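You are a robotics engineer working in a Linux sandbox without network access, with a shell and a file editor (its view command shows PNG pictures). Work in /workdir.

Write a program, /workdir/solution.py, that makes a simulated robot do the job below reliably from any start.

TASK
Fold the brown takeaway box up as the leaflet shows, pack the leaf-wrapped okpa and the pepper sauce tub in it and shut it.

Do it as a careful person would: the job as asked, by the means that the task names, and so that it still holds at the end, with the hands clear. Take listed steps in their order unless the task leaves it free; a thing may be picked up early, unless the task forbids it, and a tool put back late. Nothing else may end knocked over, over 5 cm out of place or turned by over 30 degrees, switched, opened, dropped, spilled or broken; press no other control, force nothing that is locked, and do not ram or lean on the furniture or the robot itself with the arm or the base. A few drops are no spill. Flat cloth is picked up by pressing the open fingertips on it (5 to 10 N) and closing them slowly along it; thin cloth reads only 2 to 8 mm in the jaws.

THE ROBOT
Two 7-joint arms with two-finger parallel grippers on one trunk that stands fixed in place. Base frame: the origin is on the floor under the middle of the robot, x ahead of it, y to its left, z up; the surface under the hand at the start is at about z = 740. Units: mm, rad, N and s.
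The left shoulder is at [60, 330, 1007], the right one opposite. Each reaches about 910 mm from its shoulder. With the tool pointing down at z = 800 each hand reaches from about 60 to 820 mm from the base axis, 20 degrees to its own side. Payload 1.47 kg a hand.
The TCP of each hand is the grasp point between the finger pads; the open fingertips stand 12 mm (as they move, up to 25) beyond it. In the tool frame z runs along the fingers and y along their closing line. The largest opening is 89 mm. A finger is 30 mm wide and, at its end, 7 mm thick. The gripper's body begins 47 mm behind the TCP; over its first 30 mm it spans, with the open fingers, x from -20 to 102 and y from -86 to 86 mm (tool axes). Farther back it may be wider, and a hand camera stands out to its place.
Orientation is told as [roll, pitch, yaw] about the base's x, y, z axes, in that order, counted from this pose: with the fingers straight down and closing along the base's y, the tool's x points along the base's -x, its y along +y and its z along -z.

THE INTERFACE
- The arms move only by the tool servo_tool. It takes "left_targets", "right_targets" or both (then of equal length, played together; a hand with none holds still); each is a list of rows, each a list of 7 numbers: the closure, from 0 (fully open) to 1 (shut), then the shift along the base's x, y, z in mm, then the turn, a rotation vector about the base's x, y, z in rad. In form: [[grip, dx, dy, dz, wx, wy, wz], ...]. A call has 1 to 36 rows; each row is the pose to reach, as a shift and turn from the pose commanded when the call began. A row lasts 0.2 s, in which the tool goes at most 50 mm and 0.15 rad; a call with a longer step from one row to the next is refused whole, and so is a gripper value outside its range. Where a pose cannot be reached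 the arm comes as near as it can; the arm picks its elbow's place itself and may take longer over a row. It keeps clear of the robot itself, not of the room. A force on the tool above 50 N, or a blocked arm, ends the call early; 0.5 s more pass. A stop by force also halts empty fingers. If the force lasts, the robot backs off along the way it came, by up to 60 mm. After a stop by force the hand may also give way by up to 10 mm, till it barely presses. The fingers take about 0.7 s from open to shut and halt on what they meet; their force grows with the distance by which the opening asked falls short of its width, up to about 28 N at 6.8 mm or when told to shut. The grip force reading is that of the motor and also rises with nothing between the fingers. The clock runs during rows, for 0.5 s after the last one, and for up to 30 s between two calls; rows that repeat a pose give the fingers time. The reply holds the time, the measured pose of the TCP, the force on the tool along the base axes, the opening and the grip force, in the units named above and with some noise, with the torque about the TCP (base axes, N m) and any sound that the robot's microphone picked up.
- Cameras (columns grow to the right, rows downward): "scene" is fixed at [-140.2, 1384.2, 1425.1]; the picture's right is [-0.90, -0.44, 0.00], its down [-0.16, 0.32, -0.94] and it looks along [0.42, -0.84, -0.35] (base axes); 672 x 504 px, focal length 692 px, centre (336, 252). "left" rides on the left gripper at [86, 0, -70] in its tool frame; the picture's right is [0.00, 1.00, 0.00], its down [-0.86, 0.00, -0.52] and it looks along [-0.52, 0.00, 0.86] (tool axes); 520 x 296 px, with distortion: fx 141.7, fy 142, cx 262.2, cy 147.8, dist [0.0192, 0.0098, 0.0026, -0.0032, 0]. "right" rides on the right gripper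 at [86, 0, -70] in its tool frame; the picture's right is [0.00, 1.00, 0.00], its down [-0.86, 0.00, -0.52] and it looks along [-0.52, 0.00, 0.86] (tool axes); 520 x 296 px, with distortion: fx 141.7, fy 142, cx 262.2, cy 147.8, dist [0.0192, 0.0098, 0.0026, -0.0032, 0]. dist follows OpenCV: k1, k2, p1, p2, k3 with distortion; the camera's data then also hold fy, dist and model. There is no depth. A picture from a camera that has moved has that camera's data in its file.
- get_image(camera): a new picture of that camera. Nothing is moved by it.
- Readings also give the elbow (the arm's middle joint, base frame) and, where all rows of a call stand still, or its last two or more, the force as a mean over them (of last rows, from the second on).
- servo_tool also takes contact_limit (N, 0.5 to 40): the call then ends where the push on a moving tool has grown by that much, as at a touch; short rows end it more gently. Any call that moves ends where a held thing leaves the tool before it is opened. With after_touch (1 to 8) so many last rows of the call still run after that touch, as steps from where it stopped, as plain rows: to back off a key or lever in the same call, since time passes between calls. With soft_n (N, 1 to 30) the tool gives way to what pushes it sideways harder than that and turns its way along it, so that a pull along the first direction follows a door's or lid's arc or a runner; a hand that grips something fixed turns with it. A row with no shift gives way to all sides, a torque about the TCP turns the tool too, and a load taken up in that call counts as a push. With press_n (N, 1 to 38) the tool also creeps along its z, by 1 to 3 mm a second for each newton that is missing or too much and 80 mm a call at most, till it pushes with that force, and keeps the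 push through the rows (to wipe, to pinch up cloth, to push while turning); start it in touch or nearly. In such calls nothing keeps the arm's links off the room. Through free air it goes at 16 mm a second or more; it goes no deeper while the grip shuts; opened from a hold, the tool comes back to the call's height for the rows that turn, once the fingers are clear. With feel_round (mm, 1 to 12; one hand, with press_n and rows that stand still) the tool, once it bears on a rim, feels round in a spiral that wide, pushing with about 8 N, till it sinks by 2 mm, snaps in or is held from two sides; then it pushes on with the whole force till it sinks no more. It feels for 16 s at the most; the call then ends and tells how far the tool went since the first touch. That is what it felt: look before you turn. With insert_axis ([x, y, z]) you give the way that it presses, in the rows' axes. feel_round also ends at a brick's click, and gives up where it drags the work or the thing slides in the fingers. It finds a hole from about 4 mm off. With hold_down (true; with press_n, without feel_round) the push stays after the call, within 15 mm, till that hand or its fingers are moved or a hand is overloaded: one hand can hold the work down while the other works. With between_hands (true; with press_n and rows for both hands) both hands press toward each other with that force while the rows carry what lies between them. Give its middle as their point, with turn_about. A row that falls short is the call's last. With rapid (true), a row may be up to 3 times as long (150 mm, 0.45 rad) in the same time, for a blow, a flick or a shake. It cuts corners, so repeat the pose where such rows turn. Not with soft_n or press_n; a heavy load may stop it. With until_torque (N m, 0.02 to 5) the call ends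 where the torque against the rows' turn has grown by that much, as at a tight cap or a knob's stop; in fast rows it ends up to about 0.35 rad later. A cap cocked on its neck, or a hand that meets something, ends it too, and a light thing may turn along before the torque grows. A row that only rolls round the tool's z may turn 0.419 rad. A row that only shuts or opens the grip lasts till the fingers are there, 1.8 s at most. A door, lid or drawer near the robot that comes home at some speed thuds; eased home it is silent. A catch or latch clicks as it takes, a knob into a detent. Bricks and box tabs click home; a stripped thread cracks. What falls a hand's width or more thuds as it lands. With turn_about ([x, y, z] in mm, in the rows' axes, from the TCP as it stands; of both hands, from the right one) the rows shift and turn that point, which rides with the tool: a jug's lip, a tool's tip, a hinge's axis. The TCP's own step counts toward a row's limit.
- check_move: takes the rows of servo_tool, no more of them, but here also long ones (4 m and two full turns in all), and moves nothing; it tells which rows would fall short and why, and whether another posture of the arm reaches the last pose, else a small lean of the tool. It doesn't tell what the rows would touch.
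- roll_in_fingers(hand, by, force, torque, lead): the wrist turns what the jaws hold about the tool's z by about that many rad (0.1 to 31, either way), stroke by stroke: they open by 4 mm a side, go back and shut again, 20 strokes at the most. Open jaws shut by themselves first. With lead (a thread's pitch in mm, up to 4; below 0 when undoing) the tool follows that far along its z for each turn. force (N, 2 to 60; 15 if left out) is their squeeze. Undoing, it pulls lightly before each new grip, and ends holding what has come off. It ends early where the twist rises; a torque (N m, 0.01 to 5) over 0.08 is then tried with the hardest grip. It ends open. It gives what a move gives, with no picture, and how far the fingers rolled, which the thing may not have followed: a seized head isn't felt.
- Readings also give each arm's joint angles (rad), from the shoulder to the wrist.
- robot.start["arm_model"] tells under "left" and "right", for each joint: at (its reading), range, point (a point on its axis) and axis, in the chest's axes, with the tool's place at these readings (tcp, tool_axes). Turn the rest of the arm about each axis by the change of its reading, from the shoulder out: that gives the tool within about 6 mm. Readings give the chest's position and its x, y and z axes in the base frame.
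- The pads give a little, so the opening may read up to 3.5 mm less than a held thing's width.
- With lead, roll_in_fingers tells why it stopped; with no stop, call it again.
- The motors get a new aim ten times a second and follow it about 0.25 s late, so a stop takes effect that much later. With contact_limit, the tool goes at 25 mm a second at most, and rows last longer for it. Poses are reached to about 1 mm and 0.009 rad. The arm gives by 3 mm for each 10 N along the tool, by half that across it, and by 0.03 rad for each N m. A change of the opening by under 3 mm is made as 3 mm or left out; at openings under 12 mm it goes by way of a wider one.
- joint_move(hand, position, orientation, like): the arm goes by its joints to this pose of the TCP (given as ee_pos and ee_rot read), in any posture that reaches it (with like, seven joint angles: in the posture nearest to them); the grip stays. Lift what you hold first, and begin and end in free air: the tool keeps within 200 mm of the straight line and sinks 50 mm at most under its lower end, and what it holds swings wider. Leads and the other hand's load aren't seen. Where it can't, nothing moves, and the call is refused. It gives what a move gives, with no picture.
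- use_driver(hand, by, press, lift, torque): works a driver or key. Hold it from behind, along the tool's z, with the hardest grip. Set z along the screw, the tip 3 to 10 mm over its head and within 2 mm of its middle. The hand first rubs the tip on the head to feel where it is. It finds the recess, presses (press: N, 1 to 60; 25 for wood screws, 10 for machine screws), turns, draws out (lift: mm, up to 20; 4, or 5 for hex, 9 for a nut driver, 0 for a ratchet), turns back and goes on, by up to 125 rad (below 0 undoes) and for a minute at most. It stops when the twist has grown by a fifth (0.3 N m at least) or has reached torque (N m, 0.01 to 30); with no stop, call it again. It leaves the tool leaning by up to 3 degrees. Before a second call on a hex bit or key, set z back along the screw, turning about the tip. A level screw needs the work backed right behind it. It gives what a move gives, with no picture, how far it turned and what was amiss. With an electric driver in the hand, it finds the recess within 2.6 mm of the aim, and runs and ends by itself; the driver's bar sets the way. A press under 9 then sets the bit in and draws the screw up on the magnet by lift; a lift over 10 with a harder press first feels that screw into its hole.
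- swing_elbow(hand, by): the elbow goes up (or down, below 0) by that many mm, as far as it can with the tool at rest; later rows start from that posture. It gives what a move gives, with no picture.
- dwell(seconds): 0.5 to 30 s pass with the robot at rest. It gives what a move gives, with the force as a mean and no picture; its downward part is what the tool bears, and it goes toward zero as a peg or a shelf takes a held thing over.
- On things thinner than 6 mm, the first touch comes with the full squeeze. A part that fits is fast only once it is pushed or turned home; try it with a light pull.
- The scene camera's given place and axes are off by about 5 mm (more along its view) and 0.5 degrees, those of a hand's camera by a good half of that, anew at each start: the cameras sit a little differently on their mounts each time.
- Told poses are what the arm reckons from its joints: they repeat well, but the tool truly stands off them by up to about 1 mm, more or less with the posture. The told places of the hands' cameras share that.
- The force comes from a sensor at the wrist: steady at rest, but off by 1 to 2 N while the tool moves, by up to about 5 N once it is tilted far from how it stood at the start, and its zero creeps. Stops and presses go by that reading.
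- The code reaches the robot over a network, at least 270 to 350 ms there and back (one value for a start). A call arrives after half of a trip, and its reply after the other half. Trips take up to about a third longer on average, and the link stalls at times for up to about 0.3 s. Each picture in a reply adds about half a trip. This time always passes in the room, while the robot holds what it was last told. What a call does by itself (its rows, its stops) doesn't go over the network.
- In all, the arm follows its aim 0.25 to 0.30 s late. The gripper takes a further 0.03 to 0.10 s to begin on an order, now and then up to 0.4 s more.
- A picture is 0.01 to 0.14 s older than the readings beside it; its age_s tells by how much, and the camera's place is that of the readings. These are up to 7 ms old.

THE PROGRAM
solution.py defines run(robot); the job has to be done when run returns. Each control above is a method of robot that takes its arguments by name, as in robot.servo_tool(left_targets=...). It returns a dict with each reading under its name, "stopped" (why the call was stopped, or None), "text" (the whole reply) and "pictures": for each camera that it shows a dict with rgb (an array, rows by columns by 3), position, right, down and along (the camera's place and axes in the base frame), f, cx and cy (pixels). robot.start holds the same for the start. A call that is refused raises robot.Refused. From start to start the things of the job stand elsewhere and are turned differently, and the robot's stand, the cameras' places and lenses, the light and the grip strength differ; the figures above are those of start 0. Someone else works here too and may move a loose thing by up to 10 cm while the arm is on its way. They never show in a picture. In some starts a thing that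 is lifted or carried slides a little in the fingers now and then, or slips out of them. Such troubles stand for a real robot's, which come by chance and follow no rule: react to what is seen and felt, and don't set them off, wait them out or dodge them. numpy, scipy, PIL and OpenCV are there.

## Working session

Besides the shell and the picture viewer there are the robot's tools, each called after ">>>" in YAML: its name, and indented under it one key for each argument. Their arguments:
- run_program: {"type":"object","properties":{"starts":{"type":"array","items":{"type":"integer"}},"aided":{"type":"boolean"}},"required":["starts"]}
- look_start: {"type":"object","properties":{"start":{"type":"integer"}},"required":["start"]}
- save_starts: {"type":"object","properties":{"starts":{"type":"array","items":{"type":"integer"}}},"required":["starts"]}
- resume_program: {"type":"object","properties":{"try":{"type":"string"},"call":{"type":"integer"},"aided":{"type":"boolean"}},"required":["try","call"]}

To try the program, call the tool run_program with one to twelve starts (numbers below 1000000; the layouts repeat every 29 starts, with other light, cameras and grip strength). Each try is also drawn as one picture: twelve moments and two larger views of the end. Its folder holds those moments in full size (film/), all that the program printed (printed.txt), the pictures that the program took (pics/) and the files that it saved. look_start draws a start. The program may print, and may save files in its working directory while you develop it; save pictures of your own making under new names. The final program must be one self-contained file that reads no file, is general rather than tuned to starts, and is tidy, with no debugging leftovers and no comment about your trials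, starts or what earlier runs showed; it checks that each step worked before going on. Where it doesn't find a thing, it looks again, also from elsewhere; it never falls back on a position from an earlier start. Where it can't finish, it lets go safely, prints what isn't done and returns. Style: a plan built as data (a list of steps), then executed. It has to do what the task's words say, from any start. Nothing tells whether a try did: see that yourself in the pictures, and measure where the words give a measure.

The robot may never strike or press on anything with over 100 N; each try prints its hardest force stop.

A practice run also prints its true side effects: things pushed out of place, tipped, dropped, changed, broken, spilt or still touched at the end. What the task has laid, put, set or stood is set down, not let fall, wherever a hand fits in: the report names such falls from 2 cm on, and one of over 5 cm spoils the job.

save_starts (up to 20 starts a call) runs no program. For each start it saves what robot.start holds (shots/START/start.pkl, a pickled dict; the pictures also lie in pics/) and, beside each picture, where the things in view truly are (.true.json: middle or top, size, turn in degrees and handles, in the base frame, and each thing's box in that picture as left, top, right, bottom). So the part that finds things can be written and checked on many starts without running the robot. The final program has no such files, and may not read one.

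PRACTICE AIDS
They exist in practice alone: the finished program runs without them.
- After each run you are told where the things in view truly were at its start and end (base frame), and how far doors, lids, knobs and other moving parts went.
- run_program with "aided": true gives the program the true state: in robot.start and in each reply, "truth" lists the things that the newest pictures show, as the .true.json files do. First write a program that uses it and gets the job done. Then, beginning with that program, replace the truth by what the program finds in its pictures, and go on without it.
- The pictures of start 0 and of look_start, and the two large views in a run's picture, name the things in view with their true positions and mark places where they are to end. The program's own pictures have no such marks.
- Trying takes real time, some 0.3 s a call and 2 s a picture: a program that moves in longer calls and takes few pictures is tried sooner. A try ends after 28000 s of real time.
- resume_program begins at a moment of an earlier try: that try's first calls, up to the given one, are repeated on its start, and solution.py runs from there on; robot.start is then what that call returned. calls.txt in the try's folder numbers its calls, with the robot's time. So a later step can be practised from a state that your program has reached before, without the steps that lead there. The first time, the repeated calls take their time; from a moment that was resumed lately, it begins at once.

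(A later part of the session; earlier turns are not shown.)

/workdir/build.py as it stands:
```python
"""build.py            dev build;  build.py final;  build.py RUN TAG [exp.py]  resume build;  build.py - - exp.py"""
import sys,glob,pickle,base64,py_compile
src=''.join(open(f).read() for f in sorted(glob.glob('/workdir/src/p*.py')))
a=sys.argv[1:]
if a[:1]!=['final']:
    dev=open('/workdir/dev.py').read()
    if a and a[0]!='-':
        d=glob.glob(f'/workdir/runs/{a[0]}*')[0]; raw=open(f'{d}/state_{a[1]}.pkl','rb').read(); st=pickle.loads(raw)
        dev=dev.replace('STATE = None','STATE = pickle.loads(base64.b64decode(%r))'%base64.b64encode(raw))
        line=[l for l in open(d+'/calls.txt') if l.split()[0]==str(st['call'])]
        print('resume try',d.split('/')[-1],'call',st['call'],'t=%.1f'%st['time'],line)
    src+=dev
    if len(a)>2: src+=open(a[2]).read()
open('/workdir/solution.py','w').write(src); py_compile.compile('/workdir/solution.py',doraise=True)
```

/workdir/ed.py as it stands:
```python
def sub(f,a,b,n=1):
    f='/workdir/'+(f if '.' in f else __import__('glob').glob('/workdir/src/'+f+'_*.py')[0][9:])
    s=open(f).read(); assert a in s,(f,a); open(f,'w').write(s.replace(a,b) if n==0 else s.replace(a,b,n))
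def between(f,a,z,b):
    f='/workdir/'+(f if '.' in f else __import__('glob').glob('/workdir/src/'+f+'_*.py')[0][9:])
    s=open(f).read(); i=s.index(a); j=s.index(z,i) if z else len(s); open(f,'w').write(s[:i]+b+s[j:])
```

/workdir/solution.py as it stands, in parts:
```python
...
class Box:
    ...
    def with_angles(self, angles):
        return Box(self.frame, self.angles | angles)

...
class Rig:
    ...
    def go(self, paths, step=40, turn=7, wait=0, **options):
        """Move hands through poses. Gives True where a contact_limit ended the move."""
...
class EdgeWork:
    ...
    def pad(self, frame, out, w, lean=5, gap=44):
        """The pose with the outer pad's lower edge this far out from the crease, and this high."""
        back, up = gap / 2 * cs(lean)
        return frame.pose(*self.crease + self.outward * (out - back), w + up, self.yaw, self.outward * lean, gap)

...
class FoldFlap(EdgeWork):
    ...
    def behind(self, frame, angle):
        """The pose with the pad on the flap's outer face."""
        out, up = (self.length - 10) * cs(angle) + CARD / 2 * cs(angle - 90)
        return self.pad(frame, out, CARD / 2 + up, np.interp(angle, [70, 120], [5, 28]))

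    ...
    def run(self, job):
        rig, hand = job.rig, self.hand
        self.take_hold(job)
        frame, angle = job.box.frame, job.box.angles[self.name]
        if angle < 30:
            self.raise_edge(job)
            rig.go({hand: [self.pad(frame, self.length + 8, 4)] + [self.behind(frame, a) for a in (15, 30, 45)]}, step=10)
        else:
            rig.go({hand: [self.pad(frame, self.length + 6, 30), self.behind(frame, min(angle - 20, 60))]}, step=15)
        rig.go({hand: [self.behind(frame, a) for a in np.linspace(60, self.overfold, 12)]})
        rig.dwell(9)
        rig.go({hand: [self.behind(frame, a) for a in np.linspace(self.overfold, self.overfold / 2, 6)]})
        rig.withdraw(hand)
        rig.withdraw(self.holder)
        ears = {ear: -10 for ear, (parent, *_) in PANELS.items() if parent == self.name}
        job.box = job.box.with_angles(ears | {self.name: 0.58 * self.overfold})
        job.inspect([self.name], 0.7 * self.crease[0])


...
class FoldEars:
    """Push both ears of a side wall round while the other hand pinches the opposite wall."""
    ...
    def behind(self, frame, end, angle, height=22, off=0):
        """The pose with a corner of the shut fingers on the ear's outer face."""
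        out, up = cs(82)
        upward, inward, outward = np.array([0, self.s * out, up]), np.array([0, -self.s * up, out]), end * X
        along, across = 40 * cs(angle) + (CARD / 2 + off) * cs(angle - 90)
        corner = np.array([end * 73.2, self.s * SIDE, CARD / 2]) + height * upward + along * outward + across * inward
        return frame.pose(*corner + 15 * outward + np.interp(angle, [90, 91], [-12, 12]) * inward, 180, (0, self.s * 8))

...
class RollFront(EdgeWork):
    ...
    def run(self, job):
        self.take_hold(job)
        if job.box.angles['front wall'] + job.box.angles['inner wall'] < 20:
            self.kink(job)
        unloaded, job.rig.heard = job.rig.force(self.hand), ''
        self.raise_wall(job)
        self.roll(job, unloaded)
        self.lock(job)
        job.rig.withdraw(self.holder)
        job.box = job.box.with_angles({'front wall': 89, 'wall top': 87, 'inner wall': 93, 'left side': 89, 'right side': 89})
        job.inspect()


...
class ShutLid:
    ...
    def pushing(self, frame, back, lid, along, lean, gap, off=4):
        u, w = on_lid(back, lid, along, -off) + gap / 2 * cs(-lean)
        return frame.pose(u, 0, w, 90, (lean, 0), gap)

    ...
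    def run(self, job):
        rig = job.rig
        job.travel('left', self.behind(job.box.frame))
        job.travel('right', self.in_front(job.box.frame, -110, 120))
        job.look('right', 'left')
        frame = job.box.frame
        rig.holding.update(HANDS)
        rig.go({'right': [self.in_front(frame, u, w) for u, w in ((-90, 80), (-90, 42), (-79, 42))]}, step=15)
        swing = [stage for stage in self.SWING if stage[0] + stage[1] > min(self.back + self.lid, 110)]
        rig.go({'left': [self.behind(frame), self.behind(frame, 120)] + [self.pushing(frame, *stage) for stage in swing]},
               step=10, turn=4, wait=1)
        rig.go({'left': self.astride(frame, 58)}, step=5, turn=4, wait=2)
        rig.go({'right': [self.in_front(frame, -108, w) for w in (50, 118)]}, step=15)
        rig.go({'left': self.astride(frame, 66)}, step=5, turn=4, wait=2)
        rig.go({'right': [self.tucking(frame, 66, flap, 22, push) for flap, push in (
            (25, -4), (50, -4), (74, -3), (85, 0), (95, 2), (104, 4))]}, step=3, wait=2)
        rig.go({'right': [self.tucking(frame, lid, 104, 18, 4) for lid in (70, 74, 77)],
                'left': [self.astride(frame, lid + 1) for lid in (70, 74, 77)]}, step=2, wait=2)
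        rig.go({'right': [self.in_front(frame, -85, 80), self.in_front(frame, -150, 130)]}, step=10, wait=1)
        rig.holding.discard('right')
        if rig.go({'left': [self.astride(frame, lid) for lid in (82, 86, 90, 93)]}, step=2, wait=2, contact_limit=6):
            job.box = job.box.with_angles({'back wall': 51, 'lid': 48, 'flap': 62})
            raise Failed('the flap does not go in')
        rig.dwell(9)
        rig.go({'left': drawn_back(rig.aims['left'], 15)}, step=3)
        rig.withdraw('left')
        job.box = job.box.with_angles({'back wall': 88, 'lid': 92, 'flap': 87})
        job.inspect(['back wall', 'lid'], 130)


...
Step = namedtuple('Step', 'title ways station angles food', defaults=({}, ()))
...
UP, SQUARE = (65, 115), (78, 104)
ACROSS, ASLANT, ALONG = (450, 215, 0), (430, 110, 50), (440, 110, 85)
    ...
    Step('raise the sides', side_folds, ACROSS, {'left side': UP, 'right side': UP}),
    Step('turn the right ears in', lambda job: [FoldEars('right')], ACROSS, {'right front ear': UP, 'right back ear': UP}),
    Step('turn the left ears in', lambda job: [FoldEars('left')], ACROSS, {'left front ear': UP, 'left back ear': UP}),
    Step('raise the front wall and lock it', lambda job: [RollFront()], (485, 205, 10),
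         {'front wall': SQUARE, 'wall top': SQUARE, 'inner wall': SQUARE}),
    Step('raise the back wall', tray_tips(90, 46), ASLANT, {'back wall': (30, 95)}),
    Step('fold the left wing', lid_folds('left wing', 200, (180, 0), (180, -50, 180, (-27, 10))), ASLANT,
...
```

```bash
cd /workdir && cat > /tmp/e2.py <<'EOF'
import sys; sys.path.insert(0,'/workdir')
from ed import *
sub('p5',"""            rig.go({hand: [self.pad(frame, self.length + 8, 4)] + [self.behind(frame, a) for a in (15, 30, 45)]}, step=10)
""","""            rig.go({hand: [self.pad(frame, self.length + 8, 4)] + [self.behind(frame, a) for a in (15, 30, 45)]},
                   step=10)
""")
sub('p5',"""        job.box = job.box.with_angles({'front wall': 89, 'wall top': 87, 'inner wall': 93, 'left side': 89, 'right side': 89})
""","""        job.box = job.box.with_angles({'front wall': 89, 'wall top': 87, 'inner wall': 93,
                                       'left side': 89, 'right side': 89})
""")
sub('p6',"""        swing = [stage for stage in self.SWING if stage[0] + stage[1] > min(self.back + self.lid, 110)]
        rig.go({'left': [self.behind(frame), self.behind(frame, 120)] + [self.pushing(frame, *stage) for stage in swing]},
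               step=10, turn=4, wait=1)
""","""        swing = [self.pushing(frame, *stage) for stage in self.SWING if sum(stage[:2]) > min(self.back + self.lid, 110)]
        rig.go({'left': [self.behind(frame), self.behind(frame, 120), *swing]}, step=10, turn=4, wait=1)
""")
sub('p7',"""    Step('turn the right ears in', lambda job: [FoldEars('right')], ACROSS, {'right front ear': UP, 'right back ear': UP}),
    Step('turn the left ears in', lambda job: [FoldEars('left')], ACROSS, {'left front ear': UP, 'left back ear': UP}),
""","""    Step('turn the right ears in', lambda job: [FoldEars('right')], ACROSS,
         {'right front ear': UP, 'right back ear': UP}),
    Step('turn the left ears in', lambda job: [FoldEars('left')], ACROSS,
         {'left front ear': UP, 'left back ear': UP}),
""")
EOF
python3 /tmp/e2.py; awk 'length>120{print FILENAME": "FNR": "length": "$0}' src/*.py
python3 build.py final
cat > /tmp/unused.py <<'EOF'
import ast,collections
src=open('/workdir/solution.py').read(); t=ast.parse(src)
loads=collections.Counter(); stores=set(); attrs_l=collections.Counter(); attrs_s=set()
for n in ast.walk(t):
    if isinstance(n,ast.Name):
        (loads.update([n.id]) if isinstance(n.ctx,ast.Load) else stores.add(n.id))
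    elif isinstance(n,ast.Attribute):
        (attrs_l.update([n.attr]) if isinstance(n.ctx,ast.Load) else attrs_s.add(n.attr))
    elif isinstance(n,(ast.FunctionDef,ast.ClassDef)): stores.add(n.name)
    elif isinstance(n,ast.alias): stores.add(n.asname or n.name)
print('unused names',[s for s in stores if not loads[s] and not attrs_l[s]])
print('unused attrs',[s for s in attrs_s if not attrs_l[s]])
for f in ast.walk(t):
    if isinstance(f,ast.FunctionDef):
        l={n.id for n in ast.walk(f) if isinstance(n,ast.Name) and isinstance(n.ctx,ast.Load)}
        s={n.id for n in ast.walk(f) if isinstance(n,ast.Name) and isinstance(n.ctx,ast.Store)}|{a.arg for a in f.args.args}
        u=[x for x in s-l if x not in('_','self') and not x.startswith('_')]
        if u: print(f.name,f.lineno,u)
import builtins
alls=stores|set(dir(builtins))|{a.arg for n in ast.walk(t) if isinstance(n,(ast.FunctionDef,ast.Lambda)) for a in n.args.args+([n.args.vararg] if n.args.vararg else [])+([n.args.kwarg] if n.args.kwarg else [])}|{n.name for n in ast.walk(t) if isinstance(n,ast.ExceptHandler)}
print('undefined',[x for x in loads if x not in alls])
EOF
python3 /tmp/unused.py; cat M; cat S; tail -c 200 solution.py
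```

```text
unused names ['_']
unused attrs []
undefined []
#!/bin/bash
cd /workdir; (timeout 570 python3 mock.py $(seq 0 2 28) > m1.txt 2>&1 & timeout 570 python3 mock.py $(seq 1 2 28) > m2.txt 2>&1; wait)
cat m1.txt m2.txt | sort -n | sed -E 's/450,215,0//g; s/485,205,10//g; s/430,110,50//g; s/440,110,85//g; s/<ll>//g; s/ +/ /g; s/ y180//g; s/ h180\/22//g; s/ h-90\/22//; s/(\| )+/| /g; s/ELB( -1:-[0-9]+)?//; s/^([0-9]+) [-0-9,]+ /\1 /; s/l>l r>r //'
#!/bin/bash
# summary of the newest N runs
for d in $(ls -d /workdir/runs/*/ | tail -${1:-1}); do echo "## $d"; grep -E '^==|FAILED|REFUSED|File|Error' $d/log.txt | sed -E 's/ \{.*//' | awk '/^== step/{printf "%s[%s] ",$3,$(NF-1);next}{print}' | cut -c1-260; tail -1 $d/log.txt | sed -E "s/.*\{//; s/'//g; s/: /=/g; s/,//g"; done
rint('Not done:', '; '.join(step.title for step in PLAN[number:]))
            break
    try:
        finish(job)
    except Failed as trouble:
        print(f'The hands may not be clear: {trouble}')
```

```bash
cd /workdir && echo >> src/p7_plan.py && python3 build.py && ./M | cut -c1-200; python3 build.py final && wc -l solution.py && md5sum solution.py && cp solution.py final_v1.py && tail -3 solution.py
```

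```text
0 | 430,130,50 | 430,130,50 | worst [ 16. -13.] slide [105. 37.] J 68  11:-378 12:-378 4s
1 r>l h90/10 r>r | worst [ 16. -12.] slide [36. 42.] J 70  11:-379 12:-379 4s
2 | worst [ 16. -12.] slide [83. 45.] J 68  9:-372 11:-378 12:-378 4s
3 l>l h90/10 r>r | worst [ 16. -13.] slide [96. 20.] J 68  9:-378 11:-378 12:-378 4s
4 r>r h0/22 l>l h90/22 <lr> | worst [ 16. -13.] slide [104. 91.] J 69  11:-378 12:-378 4s
5 | worst [ 16. -14.] slide [24. 29.] J 68  11:-378 12:-378 4s
6 l>l 450,255,10 r>r | 410,235,10 | 470,235,10 | 485,225,20 | 450,170,60 | 370,190,30 | 400,190,95 | 420,190,115 | 440,170,75 | 440,170,75 | 440,170,75 | 440,170,75 | worst [ 16. -13.] slide [20. 11.]
7 l>r h-90/23 450,235,20 l>l h90/22 <lr> | 390,215,20 | 490,255,10 | 485,225,20 | worst [ 16. -13.] slide [33. 16.] J 69  11:-379 12:-379 11s
8 | worst [ 16. -13.] slide [146. 99.] J 68  11:-378 12:-378 4s
9 | 430,215,0 | 410,130,50 | 410,130,50 | worst [ 16. -13.] slide [61. 34.] J 70  11:-379 12:-379 4s
10 | worst [ 16. -13.] slide [ 8. 17.] J 68  11:-378 12:-378 4s
11 l>l 401,245,-4 r>r h-90/23 | 390,255,10 | 485,245,20 | 430,150,40 | 430,150,40 | 460,150,115 | 460,150,115 | 480,150,95 | 480,150,95 | 480,150,95 | 440,170,75 | worst [ 16. -13.] slide [40. 27.] J 
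12 l>l 466,180,18 r>r | worst [ 16. -13.] slide [112. 81.] J 69  11:-378 12:-378 4s
13 | worst [ 16. -13.] slide [63. 80.] J 68  11:-379 12:-379 4s
14 l>l 450,215,10 r>r | 430,215,10 | 470,235,10 | 485,205,20 | 430,150,50 | 430,150,50 | 440,130,85 | worst [ 16. -13.] slide [23. 19.] J 74  5s
15 | worst [ 16. -13.] slide [96. 88.] J 68  11:-378 12:-378 4s
16 r>r h0/22 l>l h90/22 <lr> | worst [ 16. -14.] slide [76. 26.] J 70  11:-378 12:-378 4s
17 | worst [ 16. -13.] slide [78. 83.] J 68  11:-379 12:-379 4s
18 | worst [ 16. -13.] slide [86. 83.] J 68  11:-378 12:-378 3s
19 | worst [ 16. -14.] slide [25. 31.] J 68  11:-378 12:-378 3s
20 r>r l>l h90/22 <lr> | 430,215,10 | worst [ 16. -13.] slide [42. 55.] J 71  11:-378 12:-378 4s
21 | worst [ 16. -13.] slide [132. 69.] J 68  11:-378 12:-378 3s
22 | worst [ 16. -13.] slide [60. 59.] J 68  11:-379 12:-379 3s
23 l>l 443,226,-15 r>r | 443,226,-15 | 443,226,-15 | 390,150,50 | 390,150,50 | 440,150,85 | 420,150,95 | 420,150,95 | 420,150,95 | 420,150,95 | 420,150,95 | worst [ 16. -13.] slide [63. 26.] J 66  4s
24 | worst [ 16. -13.] slide [59. 54.] J 69  0:-375 11:-378 12:-378 3s
25 | 410,235,10 | 410,130,50 | 410,130,50 | 440,130,85 | 440,130,85 | 440,130,85 | 440,130,85 | 440,130,85 | 440,130,85 | worst [ 16. -14.] slide [15. 18.] J 71  4s
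26 | worst [ 16. -13.] slide [ 3. 14.] J 68  11:-378 12:-378 4s
27 | worst [ 16. -13.] slide [74. 50.] J 69  11:-378 12:-378 4s
28 | worst [ 16. -14.] slide [97. 99.] J 68  11:-378 12:-378 3s
1681 solution.py
61b56a4f6e4c14df7dfa9f97543b718a  solution.py
    except Failed as trouble:
        print(f'The hands may not be clear: {trouble}')
```

>>> run_program:
  starts: [1015,1016,1017,1018,1019,1020,1021,1022,1023,1024,1025,1026]
  aided: false

```text
start 1015: the program ran to its end; ended at 1025 s after 417 calls; force stops 0; side effects: none; picture: runs/088_start1015/film.png
truly, at the start (base frame, mm): brown takeaway box middle [492.0, 151.0, 741.0], turned -81.0 degrees; leaf-wrapped okpa middle [509.0, -132.0, 765.0], turned -100.0 degrees; brown takeaway box inside top [494.0, 151.0, 743.0], turned -81.0 degrees; pepper sauce tub middle [424.0, -113.0, 764.0], turned -103.0 degrees; brown takeaway box left back ear middle [574.0, 282.0, 741.0], turned to 0.0 degrees (shut 90.0, open 0.0); brown takeaway box left lid wing middle [674.0, 288.0, 741.0], turned to 0.0 degrees (shut 90.0, open 0.0); brown takeaway box back wall middle [593.0, 167.0, 741.0], turned to -0.0 degrees (shut 90.0, open 0.0); brown takeaway box left side middle [474.0, 266.0, 741.0], turned to 0.0 degrees (shut 90.0, open 0.0); serving board middle [468.0, -123.0, 744.0], turned -103.0 degrees; brown takeaway box lid middle [688.0, 183.0, 741.0], turned to 0.0 degrees (shut 90.0, open 0.0); brown takeaway box lid flap middle [779.0, 197.0, 741.0], turned to 0.0 degrees (shut 90.0, open 0.0); brown takeaway box right front ear middle [410.0, 19.0, 741.0], turned to -0.0 degrees (shut 90.0, open 0.0); brown takeaway box left front ear middle [373.0, 249.0, 741.0], turned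 to -0.0 degrees (shut 90.0, open 0.0); brown takeaway box right back ear middle [611.0, 52.0, 741.0], turned to 0.0 degrees (shut 90.0, open 0.0); brown takeaway box right side middle [511.0, 36.0, 741.0], turned to 0.0 degrees (shut 90.0, open 0.0); brown takeaway box right lid wing middle [708.0, 78.0, 741.0], turned to 0.0 degrees (shut 90.0, open 0.0)
truly, at the end (base frame, mm): brown takeaway box middle [438.0, 105.0, 741.0], turned -6.0 degrees; serving board middle [468.0, -123.0, 744.0], turned -103.0 degrees; brown takeaway box wall top middle [431.0, 32.0, 792.0], turned to 86.2 degrees (shut 90.0, open 0.0); brown takeaway box front wall middle [431.0, 29.0, 767.0], turned to 89.4 degrees (shut 90.0, open 0.0); brown takeaway box lid flap middle [432.0, 40.0, 774.0], turned to 88.1 degrees (shut 90.0, open 0.0); brown takeaway box inner wall middle [431.0, 36.0, 767.0], turned to 92.9 degrees (shut 90.0, open 0.0); box leaflet middle [732.0, -273.0, 873.0], turned -94.0 degrees; brown takeaway box lid middle [439.0, 113.0, 793.0], turned to 91.3 degrees (shut 90.0, open 0.0); brown takeaway box right side middle [529.0, 97.0, 767.0], turned to 89.3 degrees (shut 90.0, open 0.0); brown takeaway box back wall middle [446.0, 183.0, 767.0], turned to 87.4 degrees (shut 90.0, open 0.0); brown takeaway box left back ear middle [382.0, 185.0, 767.0], turned to 89.4 degrees (shut 90.0, open 0.0); brown takeaway box left lid wing middle [354.0, 117.0, 774.0], turned to 96.7 degrees (shut 90.0, open 0.0); brown takeaway box left side middle [347.0, 114.0, 767.0], turned to 89.3 degrees (shut 90.0, open 0.0)
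truly, parts that move: brown takeaway box left back ear turns from 90 (shut) to 0 (open) degrees: 0 at the start, -24.9 to 149.2 on the way, 89.4 at the end; brown takeaway box left lid wing turns from 90 (shut) to 0 (open) degrees: 0 at the start, 0 to 162.8 on the way, 96.7 at the end; brown takeaway box back wall turns from 90 (shut) to 0 (open) degrees: -0 at the start, -0.7 to 90.5 on the way, 87.4 at the end; brown takeaway box left side turns from 90 (shut) to 0 (open) degrees: 0 at the start, 0 to 145.1 on the way, 89.3 at the end; brown takeaway box lid turns from 90 (shut) to 0 (open) degrees: 0 at the start, -0.3 to 91.5 on the way, 91.3 at the end; brown takeaway box lid flap turns from 90 (shut) to 0 (open) degrees: 0 at the start, 0 to 125.3 on the way, 88.1 at the end; brown takeaway box right front ear turns from 90 (shut) to 0 (open) degrees: -0 at the start, -18.4 to 146.9 on the way, 89.6 at the end; brown takeaway box left front ear turns from 90 (shut) to 0 (open) degrees: -0 at the start, -24.9 to 149.9 on the way, 89.6 at the end

start 1016: the program ran to its end; ended at 1107 s after 437 calls; force stops 0; side effects: none; picture: runs/088_start1016/film.png
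truly, at the start (base frame, mm): brown takeaway box middle [605.0, 177.0, 741.0], turned 31.0 degrees; leaf-wrapped okpa middle [551.0, -208.0, 765.0], turned -132.0 degrees; brown takeaway box inside top [604.0, 178.0, 743.0], turned 31.0 degrees; pepper sauce tub middle [490.0, -146.0, 764.0], turned -135.0 degrees; brown takeaway box back wall middle [551.0, 263.0, 741.0], turned to -0.0 degrees (shut 90.0, open 0.0); brown takeaway box left back ear middle [452.0, 202.0, 741.0], turned to 0.0 degrees (shut 90.0, open 0.0); brown takeaway box left side middle [505.0, 116.0, 741.0], turned to 0.0 degrees (shut 90.0, open 0.0); serving board middle [522.0, -178.0, 744.0], turned -135.0 degrees; brown takeaway box lid middle [501.0, 346.0, 741.0], turned to 0.0 degrees (shut 90.0, open 0.0); brown takeaway box left lid wing middle [409.0, 293.0, 741.0], turned to 0.0 degrees (shut 90.0, open 0.0); brown takeaway box right back ear middle [651.0, 324.0, 741.0], turned to 0.0 degrees (shut 90.0, open 0.0); brown takeaway box front wall middle [658.0, 90.0, 741.0], turned to -0.0 degrees (shut 90.0, open 0.0); brown takeaway box right side middle [704.0, 238.0, 741.0], turned to 0.0 degrees (shut 90.0, open 0.0); brown takeaway box left front ear middle [559.0, 28.0, 741.0], turned to -0.0 degrees (shut 90.0, open 0.0); brown takeaway box wall top middle [673.0, 66.0, 741.0], turned to -0.0 degrees (shut 90.0, open 0.0); brown takeaway box right lid wing middle [590.0, 404.0, 741.0], turned to 0.0 degrees (shut 90.0, open 0.0)
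truly, at the end (base frame, mm): serving board middle [522.0, -178.0, 744.0], turned -135.0 degrees; brown takeaway box wall top middle [432.0, 35.0, 792.0], turned to 86.1 degrees (shut 90.0, open 0.0); brown takeaway box inner wall middle [432.0, 39.0, 767.0], turned to 93.1 degrees (shut 90.0, open 0.0); brown takeaway box lid middle [440.0, 115.0, 792.0], turned to 91.9 degrees (shut 90.0, open 0.0); brown takeaway box back wall middle [447.0, 185.0, 767.0], turned to 87.4 degrees (shut 90.0, open 0.0); brown takeaway box right side middle [530.0, 99.0, 767.0], turned to 89.5 degrees (shut 90.0, open 0.0); brown takeaway box left side middle [348.0, 117.0, 767.0], turned to 89.5 degrees (shut 90.0, open 0.0); box leaflet middle [821.0, -198.0, 873.0], turned -106.0 degrees
truly, parts that move: brown takeaway box back wall turns from 90 (shut) to 0 (open) degrees: -0 at the start, -0.4 to 90.5 on the way, 87.4 at the end; brown takeaway box left back ear turns from 90 (shut) to 0 (open) degrees: 0 at the start, -20.3 to 148.6 on the way, 89.4 at the end; brown takeaway box left side turns from 90 (shut) to 0 (open) degrees: 0 at the start, 0 to 143.4 on the way, 89.5 at the end; brown takeaway box lid turns from 90 (shut) to 0 (open) degrees: 0 at the start, -0.5 to 92.4 on the way, 91.9 at the end; brown takeaway box left lid wing turns from 90 (shut) to 0 (open) degrees: 0 at the start, 0 to 160.9 on the way, 95.4 at the end; brown takeaway box right back ear turns from 90 (shut) to 0 (open) degrees: 0 at the start, -18.3 to 149 on the way, 89.4 at the end; brown takeaway box front wall turns from 90 (shut) to 0 (open) degrees: -0 at the start, -0.1 to 90.5 on the way, 89.4 at the end; brown takeaway box right side turns from 90 (shut) to 0 (open) degrees: 0 at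 the start, 0 to 142.7 on the way, 89.5 at the end

start 1017: the program ran to its end; ended at 1008 s after 419 calls; force stops 0; side effects: none; picture: runs/088_start1017/film.png
truly, at the start (base frame, mm): brown takeaway box middle [504.0, 182.0, 741.0], turned -65.0 degrees; leaf-wrapped okpa middle [459.0, -139.0, 765.0], turned 66.0 degrees; brown takeaway box inside top [506.0, 182.0, 743.0], turned -65.0 degrees; pepper sauce tub middle [537.0, -179.0, 764.0], turned 63.0 degrees; brown takeaway box left front ear middle [362.0, 244.0, 741.0], turned to -0.0 degrees (shut 90.0, open 0.0); serving board middle [497.0, -159.0, 744.0], turned 63.0 degrees; brown takeaway box left side middle [455.0, 287.0, 741.0], turned to 0.0 degrees (shut 90.0, open 0.0); brown takeaway box right front ear middle [460.0, 33.0, 741.0], turned to -0.0 degrees (shut 90.0, open 0.0); brown takeaway box front wall middle [412.0, 139.0, 741.0], turned to -0.0 degrees (shut 90.0, open 0.0); brown takeaway box wall top middle [386.0, 127.0, 741.0], turned to -0.0 degrees (shut 90.0, open 0.0); brown takeaway box inner wall middle [361.0, 115.0, 741.0], turned to -0.0 degrees (shut 90.0, open 0.0); brown takeaway box left back ear middle [547.0, 330.0, 741.0], turned to 0.0 degrees (shut 90.0, open 0.0); brown takeaway box back wall middle [596.0, 224.0, 741.0], turned to -0.0 degrees (shut 90.0, open 0.0); brown takeaway box right side middle [553.0, 76.0, 741.0], turned to 0.0 degrees (shut 90.0, open 0.0); brown takeaway box right back ear middle [645.0, 118.0, 741.0], turned to 0.0 degrees (shut 90.0, open 0.0); brown takeaway box left lid wing middle [642.0, 362.0, 741.0], turned to 0.0 degrees (shut 90.0, open 0.0)
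truly, at the end (base frame, mm): brown takeaway box middle [439.0, 102.0, 741.0], turned -5.0 degrees; brown takeaway box inside top [439.0, 104.0, 743.0], turned -5.0 degrees; serving board middle [497.0, -159.0, 744.0], turned 63.0 degrees; brown takeaway box wall top middle [432.0, 29.0, 792.0], turned to 84.8 degrees (shut 90.0, open 0.0); brown takeaway box front wall middle [432.0, 26.0, 767.0], turned to 89.4 degrees (shut 90.0, open 0.0); brown takeaway box inner wall middle [432.0, 33.0, 768.0], turned to 94.3 degrees (shut 90.0, open 0.0); brown takeaway box lid flap middle [433.0, 37.0, 769.0], turned to 86.4 degrees (shut 90.0, open 0.0); brown takeaway box lid middle [439.0, 109.0, 790.0], turned to 93.3 degrees (shut 90.0, open 0.0); box leaflet middle [780.0, -201.0, 873.0], turned -90.0 degrees; brown takeaway box right side middle [530.0, 94.0, 767.0], turned to 89.6 degrees (shut 90.0, open 0.0); brown takeaway box back wall middle [446.0, 180.0, 767.0], turned to 87.5 degrees (shut 90.0, open 0.0); brown takeaway box left lid wing middle [354.0, 114.0, 771.0], turned to 94.6 degrees (shut 90.0, open 0.0); brown takeaway box left side middle [347.0, 110.0, 767.0], turned to 89.6 degrees (shut 90.0, open 0.0)
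truly, parts that move: brown takeaway box left front ear turns from 90 (shut) to 0 (open) degrees: -0 at the start, -26.1 to 153.2 on the way, 89.6 at the end; brown takeaway box left side turns from 90 (shut) to 0 (open) degrees: 0 at the start, 0 to 145.5 on the way, 89.6 at the end; brown takeaway box right front ear turns from 90 (shut) to 0 (open) degrees: -0 at the start, -18.4 to 147.9 on the way, 89.6 at the end; brown takeaway box front wall turns from 90 (shut) to 0 (open) degrees: -0 at the start, -0.2 to 90.5 on the way, 89.4 at the end; brown takeaway box wall top turns from 90 (shut) to 0 (open) degrees: -0 at the start, -0 to 87.9 on the way, 84.8 at the end; brown takeaway box inner wall turns from 90 (shut) to 0 (open) degrees: -0 at the start, -0 to 126.9 on the way, 94.3 at the end; brown takeaway box left back ear turns from 90 (shut) to 0 (open) degrees: 0 at the start, -26.1 to 151.5 on the way, 89.4 at the end; brown takeaway box back wall turns from 90 (shut) to 0 (open) degrees: -0 at the start, -0.4 to 90.5 on the way, 87.5 at the end

start 1018: the program ran to its end; ended at 1023 s after 417 calls; force stops 0; side effects: none; picture: runs/088_start1018/film.png
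truly, at the start (base frame, mm): brown takeaway box middle [533.0, 140.0, 741.0], turned -50.0 degrees; leaf-wrapped okpa middle [466.0, -154.0, 765.0], turned -109.0 degrees; brown takeaway box inside top [535.0, 141.0, 743.0], turned -50.0 degrees; pepper sauce tub middle [386.0, -122.0, 764.0], turned -112.0 degrees; serving board middle [427.0, -138.0, 744.0], turned -112.0 degrees; brown takeaway box left side middle [459.0, 230.0, 741.0], turned to 0.0 degrees (shut 90.0, open 0.0); brown takeaway box left back ear middle [537.0, 295.0, 741.0], turned to 0.0 degrees (shut 90.0, open 0.0); brown takeaway box left front ear middle [380.0, 165.0, 741.0], turned to -0.0 degrees (shut 90.0, open 0.0); brown takeaway box inner wall middle [411.0, 40.0, 741.0], turned to -0.0 degrees (shut 90.0, open 0.0); brown takeaway box wall top middle [433.0, 57.0, 741.0], turned to -0.0 degrees (shut 90.0, open 0.0); brown takeaway box right front ear middle [528.0, -15.0, 741.0], turned to -0.0 degrees (shut 90.0, open 0.0); brown takeaway box back wall middle [612.0, 205.0, 741.0], turned to -0.0 degrees (shut 90.0, open 0.0); brown takeaway box front wall middle [455.0, 75.0, 741.0], turned to -0.0 degrees (shut 90.0, open 0.0); brown takeaway box left lid wing middle [621.0, 350.0, 741.0], turned to 0.0 degrees (shut 90.0, open 0.0); brown takeaway box lid middle [686.0, 267.0, 741.0], turned to 0.0 degrees (shut 90.0, open 0.0); brown takeaway box right side middle [607.0, 50.0, 741.0], turned to 0.0 degrees (shut 90.0, open 0.0)
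truly, at the end (base frame, mm): brown takeaway box middle [437.0, 102.0, 741.0], turned -7.0 degrees; serving board middle [427.0, -138.0, 744.0], turned -112.0 degrees; brown takeaway box wall top middle [429.0, 29.0, 792.0], turned to 86.5 degrees (shut 90.0, open 0.0); brown takeaway box front wall middle [428.0, 26.0, 767.0], turned to 89.4 degrees (shut 90.0, open 0.0); brown takeaway box lid flap middle [430.0, 37.0, 772.0], turned to 87.5 degrees (shut 90.0, open 0.0); brown takeaway box inner wall middle [429.0, 33.0, 767.0], turned to 92.7 degrees (shut 90.0, open 0.0); brown takeaway box lid middle [438.0, 109.0, 792.0], turned to 92.1 degrees (shut 90.0, open 0.0); brown takeaway box right side middle [528.0, 92.0, 767.0], turned to 89.4 degrees (shut 90.0, open 0.0); brown takeaway box back wall middle [446.0, 179.0, 767.0], turned to 87.5 degrees (shut 90.0, open 0.0); box leaflet middle [792.0, -225.0, 873.0], turned -100.0 degrees; brown takeaway box left lid wing middle [353.0, 116.0, 773.0], turned to 96.3 degrees (shut 90.0, open 0.0); brown takeaway box left side middle [346.0, 113.0, 767.0], turned to 89.4 degrees (shut 90.0, open 0.0)
truly, parts that move: brown takeaway box left side turns from 90 (shut) to 0 (open) degrees: 0 at the start, 0 to 146.5 on the way, 89.4 at the end; brown takeaway box left back ear turns from 90 (shut) to 0 (open) degrees: 0 at the start, -27.9 to 147 on the way, 89.4 at the end; brown takeaway box left front ear turns from 90 (shut) to 0 (open) degrees: -0 at the start, -27.9 to 150.7 on the way, 89.6 at the end; brown takeaway box inner wall turns from 90 (shut) to 0 (open) degrees: -0 at the start, -0 to 128.4 on the way, 92.7 at the end; brown takeaway box wall top turns from 90 (shut) to 0 (open) degrees: -0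 at the start, -0 to 88.7 on the way, 86.5 at the end; brown takeaway box right front ear turns from 90 (shut) to 0 (open) degrees: -0 at the start, -22 to 148.9 on the way, 89.6 at the end; brown takeaway box back wall turns from 90 (shut) to 0 (open) degrees: -0 at the start, -0.1 to 90.5 on the way, 87.5 at the end; brown takeaway box front wall turns from 90 (shut) to 0 (open) degrees: -0 at the start, -0.2 to 90.5 on the way, 89.4 at the end

start 1019: the program ran to its end; ended at 1106 s after 430 calls; force stops 0; side effects: none; picture: runs/088_start1019/film.png
truly, at the start (base frame, mm): brown takeaway box middle [435.0, 120.0, 741.0], turned -30.0 degrees; leaf-wrapped okpa middle [437.0, -304.0, 765.0], turned -127.0 degrees; brown takeaway box inside top [436.0, 121.0, 743.0], turned -30.0 degrees; pepper sauce tub middle [370.0, -248.0, 764.0], turned -130.0 degrees; brown takeaway box back wall middle [486.0, 208.0, 741.0], turned to -0.0 degrees (shut 90.0, open 0.0); serving board middle [405.0, -277.0, 744.0], turned -130.0 degrees; brown takeaway box left side middle [334.0, 178.0, 741.0], turned to 0.0 degrees (shut 90.0, open 0.0); brown takeaway box left back ear middle [385.0, 266.0, 741.0], turned to 0.0 degrees (shut 90.0, open 0.0); brown takeaway box front wall middle [384.0, 32.0, 741.0], turned to -0.0 degrees (shut 90.0, open 0.0); brown takeaway box right side middle [536.0, 61.0, 741.0], turned to 0.0 degrees (shut 90.0, open 0.0); brown takeaway box right back ear middle [586.0, 149.0, 741.0], turned to 0.0 degrees (shut 90.0, open 0.0); brown takeaway box right front ear middle [484.0, -27.0, 741.0], turned to -0.0 degrees (shut 90.0, open 0.0); brown takeaway box lid middle [534.0, 291.0, 741.0], turned to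 0.0 degrees (shut 90.0, open 0.0); brown takeaway box left front ear middle [283.0, 90.0, 741.0], turned to -0.0 degrees (shut 90.0, open 0.0); brown takeaway box wall top middle [369.0, 7.0, 741.0], turned to -0.0 degrees (shut 90.0, open 0.0); brown takeaway box inner wall middle [355.0, -17.0, 741.0], turned to -0.0 degrees (shut 90.0, open 0.0)
truly, at the end (base frame, mm): brown takeaway box wall top middle [432.0, 29.0, 792.0], turned to 85.1 degrees (shut 90.0, open 0.0); serving board middle [405.0, -277.0, 744.0], turned -130.0 degrees; brown takeaway box front wall middle [431.0, 26.0, 767.0], turned to 89.4 degrees (shut 90.0, open 0.0); brown takeaway box inner wall middle [432.0, 33.0, 767.0], turned to 94.0 degrees (shut 90.0, open 0.0); box leaflet middle [748.0, -246.0, 873.0], turned -107.0 degrees; brown takeaway box lid middle [441.0, 110.0, 793.0], turned to 91.5 degrees (shut 90.0, open 0.0); brown takeaway box right side middle [531.0, 92.0, 767.0], turned to 89.4 degrees (shut 90.0, open 0.0); brown takeaway box back wall middle [449.0, 180.0, 767.0], turned to 87.4 degrees (shut 90.0, open 0.0); brown takeaway box left lid wing middle [357.0, 116.0, 774.0], turned to 97.4 degrees (shut 90.0, open 0.0); brown takeaway box left side middle [349.0, 113.0, 767.0], turned to 89.4 degrees (shut 90.0, open 0.0)
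truly, parts that move: brown takeaway box back wall turns from 90 (shut) to 0 (open) degrees: -0 at the start, -0.5 to 90.5 on the way, 87.4 at the end; brown takeaway box left side turns from 90 (shut) to 0 (open) degrees: 0 at the start, 0 to 144.4 on the way, 89.4 at the end; brown takeaway box left back ear turns from 90 (shut) to 0 (open) degrees: 0 at the start, -22.9 to 147.6 on the way, 89.4 at the end; brown takeaway box front wall turns from 90 (shut) to 0 (open) degrees: -0 at the start, -0.2 to 90.5 on the way, 89.4 at the end; brown takeaway box right side turns from 90 (shut) to 0 (open) degrees: 0 at the start, 0 to 140.4 on the way, 89.4 at the end; brown takeaway box right back ear turns from 90 (shut) to 0 (open) degrees: 0 at the start, -12.1 to 149.9 on the way, 89.4 at the end; brown takeaway box right front ear turns from 90 (shut) to 0 (open) degrees: -0 at the start, -12.1 to 152 on the way, 89.6 at the end; brown takeaway box lid turns from 90 (shut) to 0 (open) degrees: 0 at the start, -0.3 to 91.7 on the way, 91.5 at the end
While trying to pack the sauce tub: the sauce tub has moved

start 1020: the program ran to its end; ended at 1043 s after 421 calls; force stops 0; side effects: none; picture: runs/088_start1020/film.png
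truly, at the start (base frame, mm): brown takeaway box middle [537.0, 27.0, 741.0], turned -92.0 degrees; leaf-wrapped okpa middle [465.0, -211.0, 765.0], turned 6.0 degrees; brown takeaway box inside top [539.0, 27.0, 743.0], turned -92.0 degrees; pepper sauce tub middle [469.0, -298.0, 764.0], turned 3.0 degrees; brown takeaway box left side middle [541.0, 144.0, 741.0], turned to 0.0 degrees (shut 90.0, open 0.0); brown takeaway box left back ear middle [642.0, 141.0, 741.0], turned to 0.0 degrees (shut 90.0, open 0.0); brown takeaway box left front ear middle [438.0, 147.0, 741.0], turned to -0.0 degrees (shut 90.0, open 0.0); brown takeaway box left lid wing middle [742.0, 127.0, 741.0], turned to 0.0 degrees (shut 90.0, open 0.0); serving board middle [467.0, -253.0, 744.0], turned 3.0 degrees; brown takeaway box back wall middle [639.0, 24.0, 741.0], turned to -0.0 degrees (shut 90.0, open 0.0); brown takeaway box front wall middle [435.0, 31.0, 741.0], turned to -0.0 degrees (shut 90.0, open 0.0); box leaflet middle [704.0, -341.0, 873.0], turned -88.0 degrees; brown takeaway box lid middle [735.0, 21.0, 741.0], turned to 0.0 degrees (shut 90.0, open 0.0); brown takeaway box wall top middle [407.0, 31.0, 741.0], turned to -0.0 degrees (shut 90.0, open 0.0); brown takeaway box inner wall middle [379.0, 32.0, 741.0], turned to -0.0 degrees (shut 90.0, open 0.0); brown takeaway box right front ear middle [431.0, -86.0, 741.0], turned to -0.0 degrees (shut 90.0, open 0.0)
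truly, at the end (base frame, mm): brown takeaway box middle [437.0, 102.0, 741.0], turned -6.0 degrees; serving board middle [467.0, -253.0, 744.0], turned 3.0 degrees; brown takeaway box wall top middle [430.0, 29.0, 792.0], turned to 86.6 degrees (shut 90.0, open 0.0); brown takeaway box front wall middle [430.0, 26.0, 767.0], turned to 89.4 degrees (shut 90.0, open 0.0); brown takeaway box inner wall middle [430.0, 33.0, 767.0], turned to 92.5 degrees (shut 90.0, open 0.0); box leaflet middle [704.0, -341.0, 873.0], turned -88.0 degrees; brown takeaway box lid middle [438.0, 109.0, 792.0], turned to 91.9 degrees (shut 90.0, open 0.0); brown takeaway box right side middle [529.0, 93.0, 767.0], turned to 89.5 degrees (shut 90.0, open 0.0); brown takeaway box back wall middle [445.0, 180.0, 767.0], turned to 87.4 degrees (shut 90.0, open 0.0); brown takeaway box left lid wing middle [353.0, 114.0, 773.0], turned to 96.2 degrees (shut 90.0, open 0.0); brown takeaway box left back ear middle [381.0, 182.0, 767.0], turned to 89.4 degrees (shut 90.0, open 0.0); brown takeaway box left side middle [346.0, 111.0, 767.0], turned to 89.5 degrees (shut 90.0, open 0.0)
truly, parts that move: brown takeaway box left side turns from 90 (shut) to 0 (open) degrees: 0 at the start, 0 to 144.2 on the way, 89.5 at the end; brown takeaway box left back ear turns from 90 (shut) to 0 (open) degrees: 0 at the start, -22.3 to 150.2 on the way, 89.4 at the end; brown takeaway box left front ear turns from 90 (shut) to 0 (open) degrees: -0 at the start, -22.3 to 147.8 on the way, 89.6 at the end; brown takeaway box left lid wing turns from 90 (shut) to 0 (open) degrees: 0 at the start, 0 to 161.4 on the way, 96.2 at the end; brown takeaway box back wall turns from 90 (shut) to 0 (open) degrees: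 -0 at the start, -0.2 to 90.5 on the way, 87.4 at the end; brown takeaway box front wall turns from 90 (shut) to 0 (open) degrees: -0 at the start, -0.2 to 90.5 on the way, 89.4 at the end; brown takeaway box lid turns from 90 (shut) to 0 (open) degrees: 0 at the start, -0.5 to 91.9 on the way, 91.9 at the end; brown takeaway box wall top turns from 90 (shut) to 0 (open) degrees: -0 at the start, -0 to 88.2 on the way, 86.6 at the end

start 1021: the program ran to its end; ended at 649 s after 300 calls; force stops 0; side effects: none; picture: runs/088_start1021/film.png
truly, at the start (base frame, mm): brown takeaway box middle [364.0, 241.0, 741.0], turned -99.0 degrees; leaf-wrapped okpa middle [407.0, -24.0, 765.0], turned -60.0 degrees; brown takeaway box inside top [366.0, 241.0, 743.0], turned -99.0 degrees; pepper sauce tub middle [330.0, -64.0, 764.0], turned -63.0 degrees; serving board middle [370.0, -43.0, 744.0], turned -63.0 degrees; brown takeaway box left side middle [382.0, 356.0, 741.0], turned to 0.0 degrees (shut 90.0, open 0.0); brown takeaway box left back ear middle [482.0, 341.0, 741.0], turned to 0.0 degrees (shut 90.0, open 0.0); brown takeaway box back wall middle [465.0, 226.0, 741.0], turned to -0.0 degrees (shut 90.0, open 0.0); brown takeaway box right back ear middle [447.0, 111.0, 741.0], turned to 0.0 degrees (shut 90.0, open 0.0); brown takeaway box right side middle [347.0, 126.0, 741.0], turned to 0.0 degrees (shut 90.0, open 0.0); brown takeaway box left front ear middle [281.0, 372.0, 741.0], turned to -0.0 degrees (shut 90.0, open 0.0); brown takeaway box front wall middle [264.0, 256.0, 741.0], turned to -0.0 degrees (shut 90.0, open 0.0); brown takeaway box left lid wing middle [579.0, 315.0, 741.0], turned to 0.0 degrees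 (shut 90.0, open 0.0); brown takeaway box right lid wing middle [547.0, 106.0, 741.0], turned to 0.0 degrees (shut 90.0, open 0.0); brown takeaway box lid middle [560.0, 211.0, 741.0], turned to 0.0 degrees (shut 90.0, open 0.0); brown takeaway box wall top middle [236.0, 261.0, 741.0], turned to -0.0 degrees (shut 90.0, open 0.0)
truly, at the end (base frame, mm): brown takeaway box middle [468.0, 238.0, 741.0], turned -82.0 degrees; leaf-wrapped okpa middle [407.0, -24.0, 765.0], turned -60.0 degrees; brown takeaway box inside top [469.0, 238.0, 743.0], turned -82.0 degrees; pepper sauce tub middle [330.0, -64.0, 764.0], turned -63.0 degrees; brown takeaway box left side middle [454.0, 330.0, 767.0], turned to 85.4 degrees (shut 90.0, open 0.0); brown takeaway box left back ear middle [531.0, 314.0, 769.0], turned to 88.3 degrees (shut 90.0, open 0.0); brown takeaway box left front ear middle [352.0, 319.0, 766.0], turned to -8.0 degrees (shut 90.0, open 0.0); serving board middle [370.0, -43.0, 744.0], turned -63.0 degrees; box leaflet middle [716.0, -114.0, 873.0], turned -93.0 degrees; brown takeaway box left lid wing middle [651.0, 372.0, 742.0], turned to 0.1 degrees (shut 90.0, open 0.0); brown takeaway box back wall middle [568.0, 253.0, 741.0], turned to -0.0 degrees (shut 90.0, open 0.0); brown takeaway box right back ear middle [550.0, 184.0, 769.0], turned to 88.6 degrees (shut 90.0, open 0.0); brown takeaway box front wall middle [367.0, 223.0, 742.0], turned to 0.1 degrees (shut 90.0, open 0.0); brown takeaway box lid middle [664.0, 267.0, 741.0], turned to -0.0 degrees (shut 90.0, open 0.0); brown takeaway box wall top middle [339.0, 219.0, 742.0], turned to -0.0 degrees (shut 90.0, open 0.0); brown takeaway box right front ear middle [403.0, 163.0, 769.0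], turned to 87.4 degrees (shut 90.0, open 0.0)
truly, parts that move: brown takeaway box left side turns from 90 (shut) to 0 (open) degrees: 0 at the start, 0 to 143.7 on the way, 85.4 at the end; brown takeaway box left back ear turns from 90 (shut) to 0 (open) degrees: 0 at the start, -21 to 149.7 on the way, 88.3 at the end; brown takeaway box back wall turns from 90 (shut) to 0 (open) degrees: -0 at the start, -0.1 to 0.2 on the way, -0 at the end; brown takeaway box right back ear turns from 90 (shut) to 0 (open) degrees: 0 at the start, -19.2 to 149.8 on the way, 88.6 at the end; brown takeaway box right side turns from 90 (shut) to 0 (open) degrees: 0 at the start, 0 to 143.1 on the way, 85.3 at the end; brown takeaway box left front ear turns from 90 (shut) to 0 (open) degrees: -0 at the start, -21 to -0 on the way, -8 at the end; brown takeaway box front wall turns from 90 (shut) to 0 (open) degrees: -0 at the start, -0 to 0.1 on the way, 0.1 at the end; brown takeaway box left lid wing turns from 90 (shut) to 0 (open) degrees: 0 at the start, 0 to 0.1 on the way, 0.1 at the end
Not done: turn the left ears in; raise the front wall and lock it; raise the back wall; fold the left wing; fold the flap; fold the right wing; set the tray down; pack the okpa; pack the sauce tub; shut the lid

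start 1022: the program ran to its end; ended at 1041 s after 427 calls; force stops 0; side effects: none; picture: runs/088_start1022/film.png
truly, at the start (base frame, mm): brown takeaway box middle [480.0, 283.0, 741.0], turned -10.0 degrees; leaf-wrapped okpa middle [323.0, -125.0, 765.0], turned 91.0 degrees; brown takeaway box inside top [481.0, 284.0, 743.0], turned -10.0 degrees; pepper sauce tub middle [410.0, -128.0, 764.0], turned 88.0 degrees; box leaflet middle [664.0, -104.0, 873.0], turned -111.0 degrees; serving board middle [365.0, -127.0, 744.0], turned 88.0 degrees; brown takeaway box left back ear middle [384.0, 403.0, 741.0], turned to 0.0 degrees (shut 90.0, open 0.0); brown takeaway box back wall middle [499.0, 383.0, 741.0], turned to -0.0 degrees (shut 90.0, open 0.0); brown takeaway box left lid wing middle [413.0, 500.0, 741.0], turned to 0.0 degrees (shut 90.0, open 0.0); brown takeaway box lid middle [516.0, 478.0, 741.0], turned to 0.0 degrees (shut 90.0, open 0.0); brown takeaway box left side middle [366.0, 304.0, 741.0], turned to 0.0 degrees (shut 90.0, open 0.0); brown takeaway box inner wall middle [452.0, 127.0, 741.0], turned to -0.0 degrees (shut 90.0, open 0.0); brown takeaway box right back ear middle [613.0, 361.0, 741.0], turned to 0.0 degrees (shut 90.0, open 0.0); brown takeaway box lid flap middle [533.0, 568.0, 741.0], turned to 0.0 degrees (shut 90.0, open 0.0); brown takeaway box right lid wing middle [621.0, 461.0, 741.0], turned to 0.0 degrees (shut 90.0, open 0.0); brown takeaway box wall top middle [457.0, 155.0, 741.0], turned to -0.0 degrees (shut 90.0, open 0.0)
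truly, at the end (base frame, mm): box leaflet middle [664.0, -104.0, 873.0], turned -111.0 degrees; serving board middle [365.0, -127.0, 744.0], turned 88.0 degrees; brown takeaway box wall top middle [431.0, 27.0, 792.0], turned to 85.8 degrees (shut 90.0, open 0.0); brown takeaway box front wall middle [430.0, 23.0, 767.0], turned to 89.4 degrees (shut 90.0, open 0.0); brown takeaway box lid flap middle [431.0, 35.0, 771.0], turned to 87.2 degrees (shut 90.0, open 0.0); brown takeaway box inner wall middle [431.0, 30.0, 767.0], turned to 93.4 degrees (shut 90.0, open 0.0); brown takeaway box lid middle [438.0, 107.0, 791.0], turned to 92.5 degrees (shut 90.0, open 0.0); brown takeaway box right side middle [529.0, 91.0, 767.0], turned to 89.4 degrees (shut 90.0, open 0.0); brown takeaway box back wall middle [444.0, 177.0, 767.0], turned to 87.5 degrees (shut 90.0, open 0.0); brown takeaway box left lid wing middle [353.0, 111.0, 773.0], turned to 96.8 degrees (shut 90.0, open 0.0); brown takeaway box left side middle [346.0, 108.0, 767.0], turned to 89.4 degrees (shut 90.0, open 0.0)
truly, parts that move: brown takeaway box left back ear turns from 90 (shut) to 0 (open) degrees: 0 at the start, -24.1 to 149.3 on the way, 89.4 at the end; brown takeaway box back wall turns from 90 (shut) to 0 (open) degrees: -0 at the start, -0.8 to 90.5 on the way, 87.5 at the end; brown takeaway box left lid wing turns from 90 (shut) to 0 (open) degrees: 0 at the start, 0 to 162.5 on the way, 96.8 at the end; brown takeaway box lid turns from 90 (shut) to 0 (open) degrees: 0 at the start, -0.4 to 92.9 on the way, 92.5 at the end; brown takeaway box left side turns from 90 (shut) to 0 (open) degrees: 0 at the start, 0 to 144.8 on the way, 89.4 at the end; brown takeaway box inner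 wall turns from 90 (shut) to 0 (open) degrees: -0 at the start, -0 to 126.2 on the way, 93.4 at the end; brown takeaway box right back ear turns from 90 (shut) to 0 (open) degrees: 0 at the start, -14.4 to 149.3 on the way, 89.4 at the end; brown takeaway box lid flap turns from 90 (shut) to 0 (open) degrees: 0 at the start, 0 to 125.5 on the way, 87.2 at the end

start 1023: the program ran to its end; ended at 1027 s after 421 calls; force stops 0; side effects: none; picture: runs/088_start1023/film.png
truly, at the start (base frame, mm): brown takeaway box middle [487.0, 133.0, 741.0], turned -59.0 degrees; leaf-wrapped okpa middle [380.0, -239.0, 765.0], turned 110.0 degrees; brown takeaway box inside top [488.0, 134.0, 743.0], turned -59.0 degrees; pepper sauce tub middle [463.0, -214.0, 764.0], turned 107.0 degrees; serving board middle [420.0, -227.0, 744.0], turned 107.0 degrees; brown takeaway box front wall middle [400.0, 81.0, 741.0], turned to -0.0 degrees (shut 90.0, open 0.0); brown takeaway box wall top middle [375.0, 66.0, 741.0], turned to -0.0 degrees (shut 90.0, open 0.0); brown takeaway box inner wall middle [352.0, 51.0, 741.0], turned to -0.0 degrees (shut 90.0, open 0.0); brown takeaway box left front ear middle [339.0, 180.0, 741.0], turned to -0.0 degrees (shut 90.0, open 0.0); brown takeaway box right front ear middle [459.0, -20.0, 741.0], turned to -0.0 degrees (shut 90.0, open 0.0); brown takeaway box left side middle [426.0, 233.0, 741.0], turned to 0.0 degrees (shut 90.0, open 0.0); brown takeaway box right side middle [547.0, 33.0, 741.0], turned to 0.0 degrees (shut 90.0, open 0.0); box leaflet middle [704.0, -333.0, 873.0], turned -98.0 degrees; brown takeaway box back wall middle [574.0, 186.0, 741.0], turned to -0.0 degrees (shut 90.0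, open 0.0); brown takeaway box left back ear middle [513.0, 285.0, 741.0], turned to 0.0 degrees (shut 90.0, open 0.0); brown takeaway box right back ear middle [634.0, 86.0, 741.0], turned to 0.0 degrees (shut 90.0, open 0.0)
truly, at the end (base frame, mm): serving board middle [420.0, -227.0, 744.0], turned 107.0 degrees; brown takeaway box wall top middle [428.0, 31.0, 792.0], turned to 86.2 degrees (shut 90.0, open 0.0); brown takeaway box front wall middle [427.0, 27.0, 767.0], turned to 89.4 degrees (shut 90.0, open 0.0); brown takeaway box inner wall middle [428.0, 34.0, 767.0], turned to 93.0 degrees (shut 90.0, open 0.0); box leaflet middle [704.0, -333.0, 873.0], turned -98.0 degrees; brown takeaway box lid middle [436.0, 111.0, 791.0], turned to 92.6 degrees (shut 90.0, open 0.0); brown takeaway box right side middle [527.0, 94.0, 767.0], turned to 89.4 degrees (shut 90.0, open 0.0); brown takeaway box back wall middle [443.0, 181.0, 767.0], turned to 87.5 degrees (shut 90.0, open 0.0); brown takeaway box left back ear middle [380.0, 183.0, 767.0], turned to 89.4 degrees (shut 90.0, open 0.0); brown takeaway box left lid wing middle [351.0, 117.0, 772.0], turned to 95.0 degrees (shut 90.0, open 0.0); brown takeaway box left side middle [344.0, 113.0, 767.0], turned to 89.4 degrees (shut 90.0, open 0.0)
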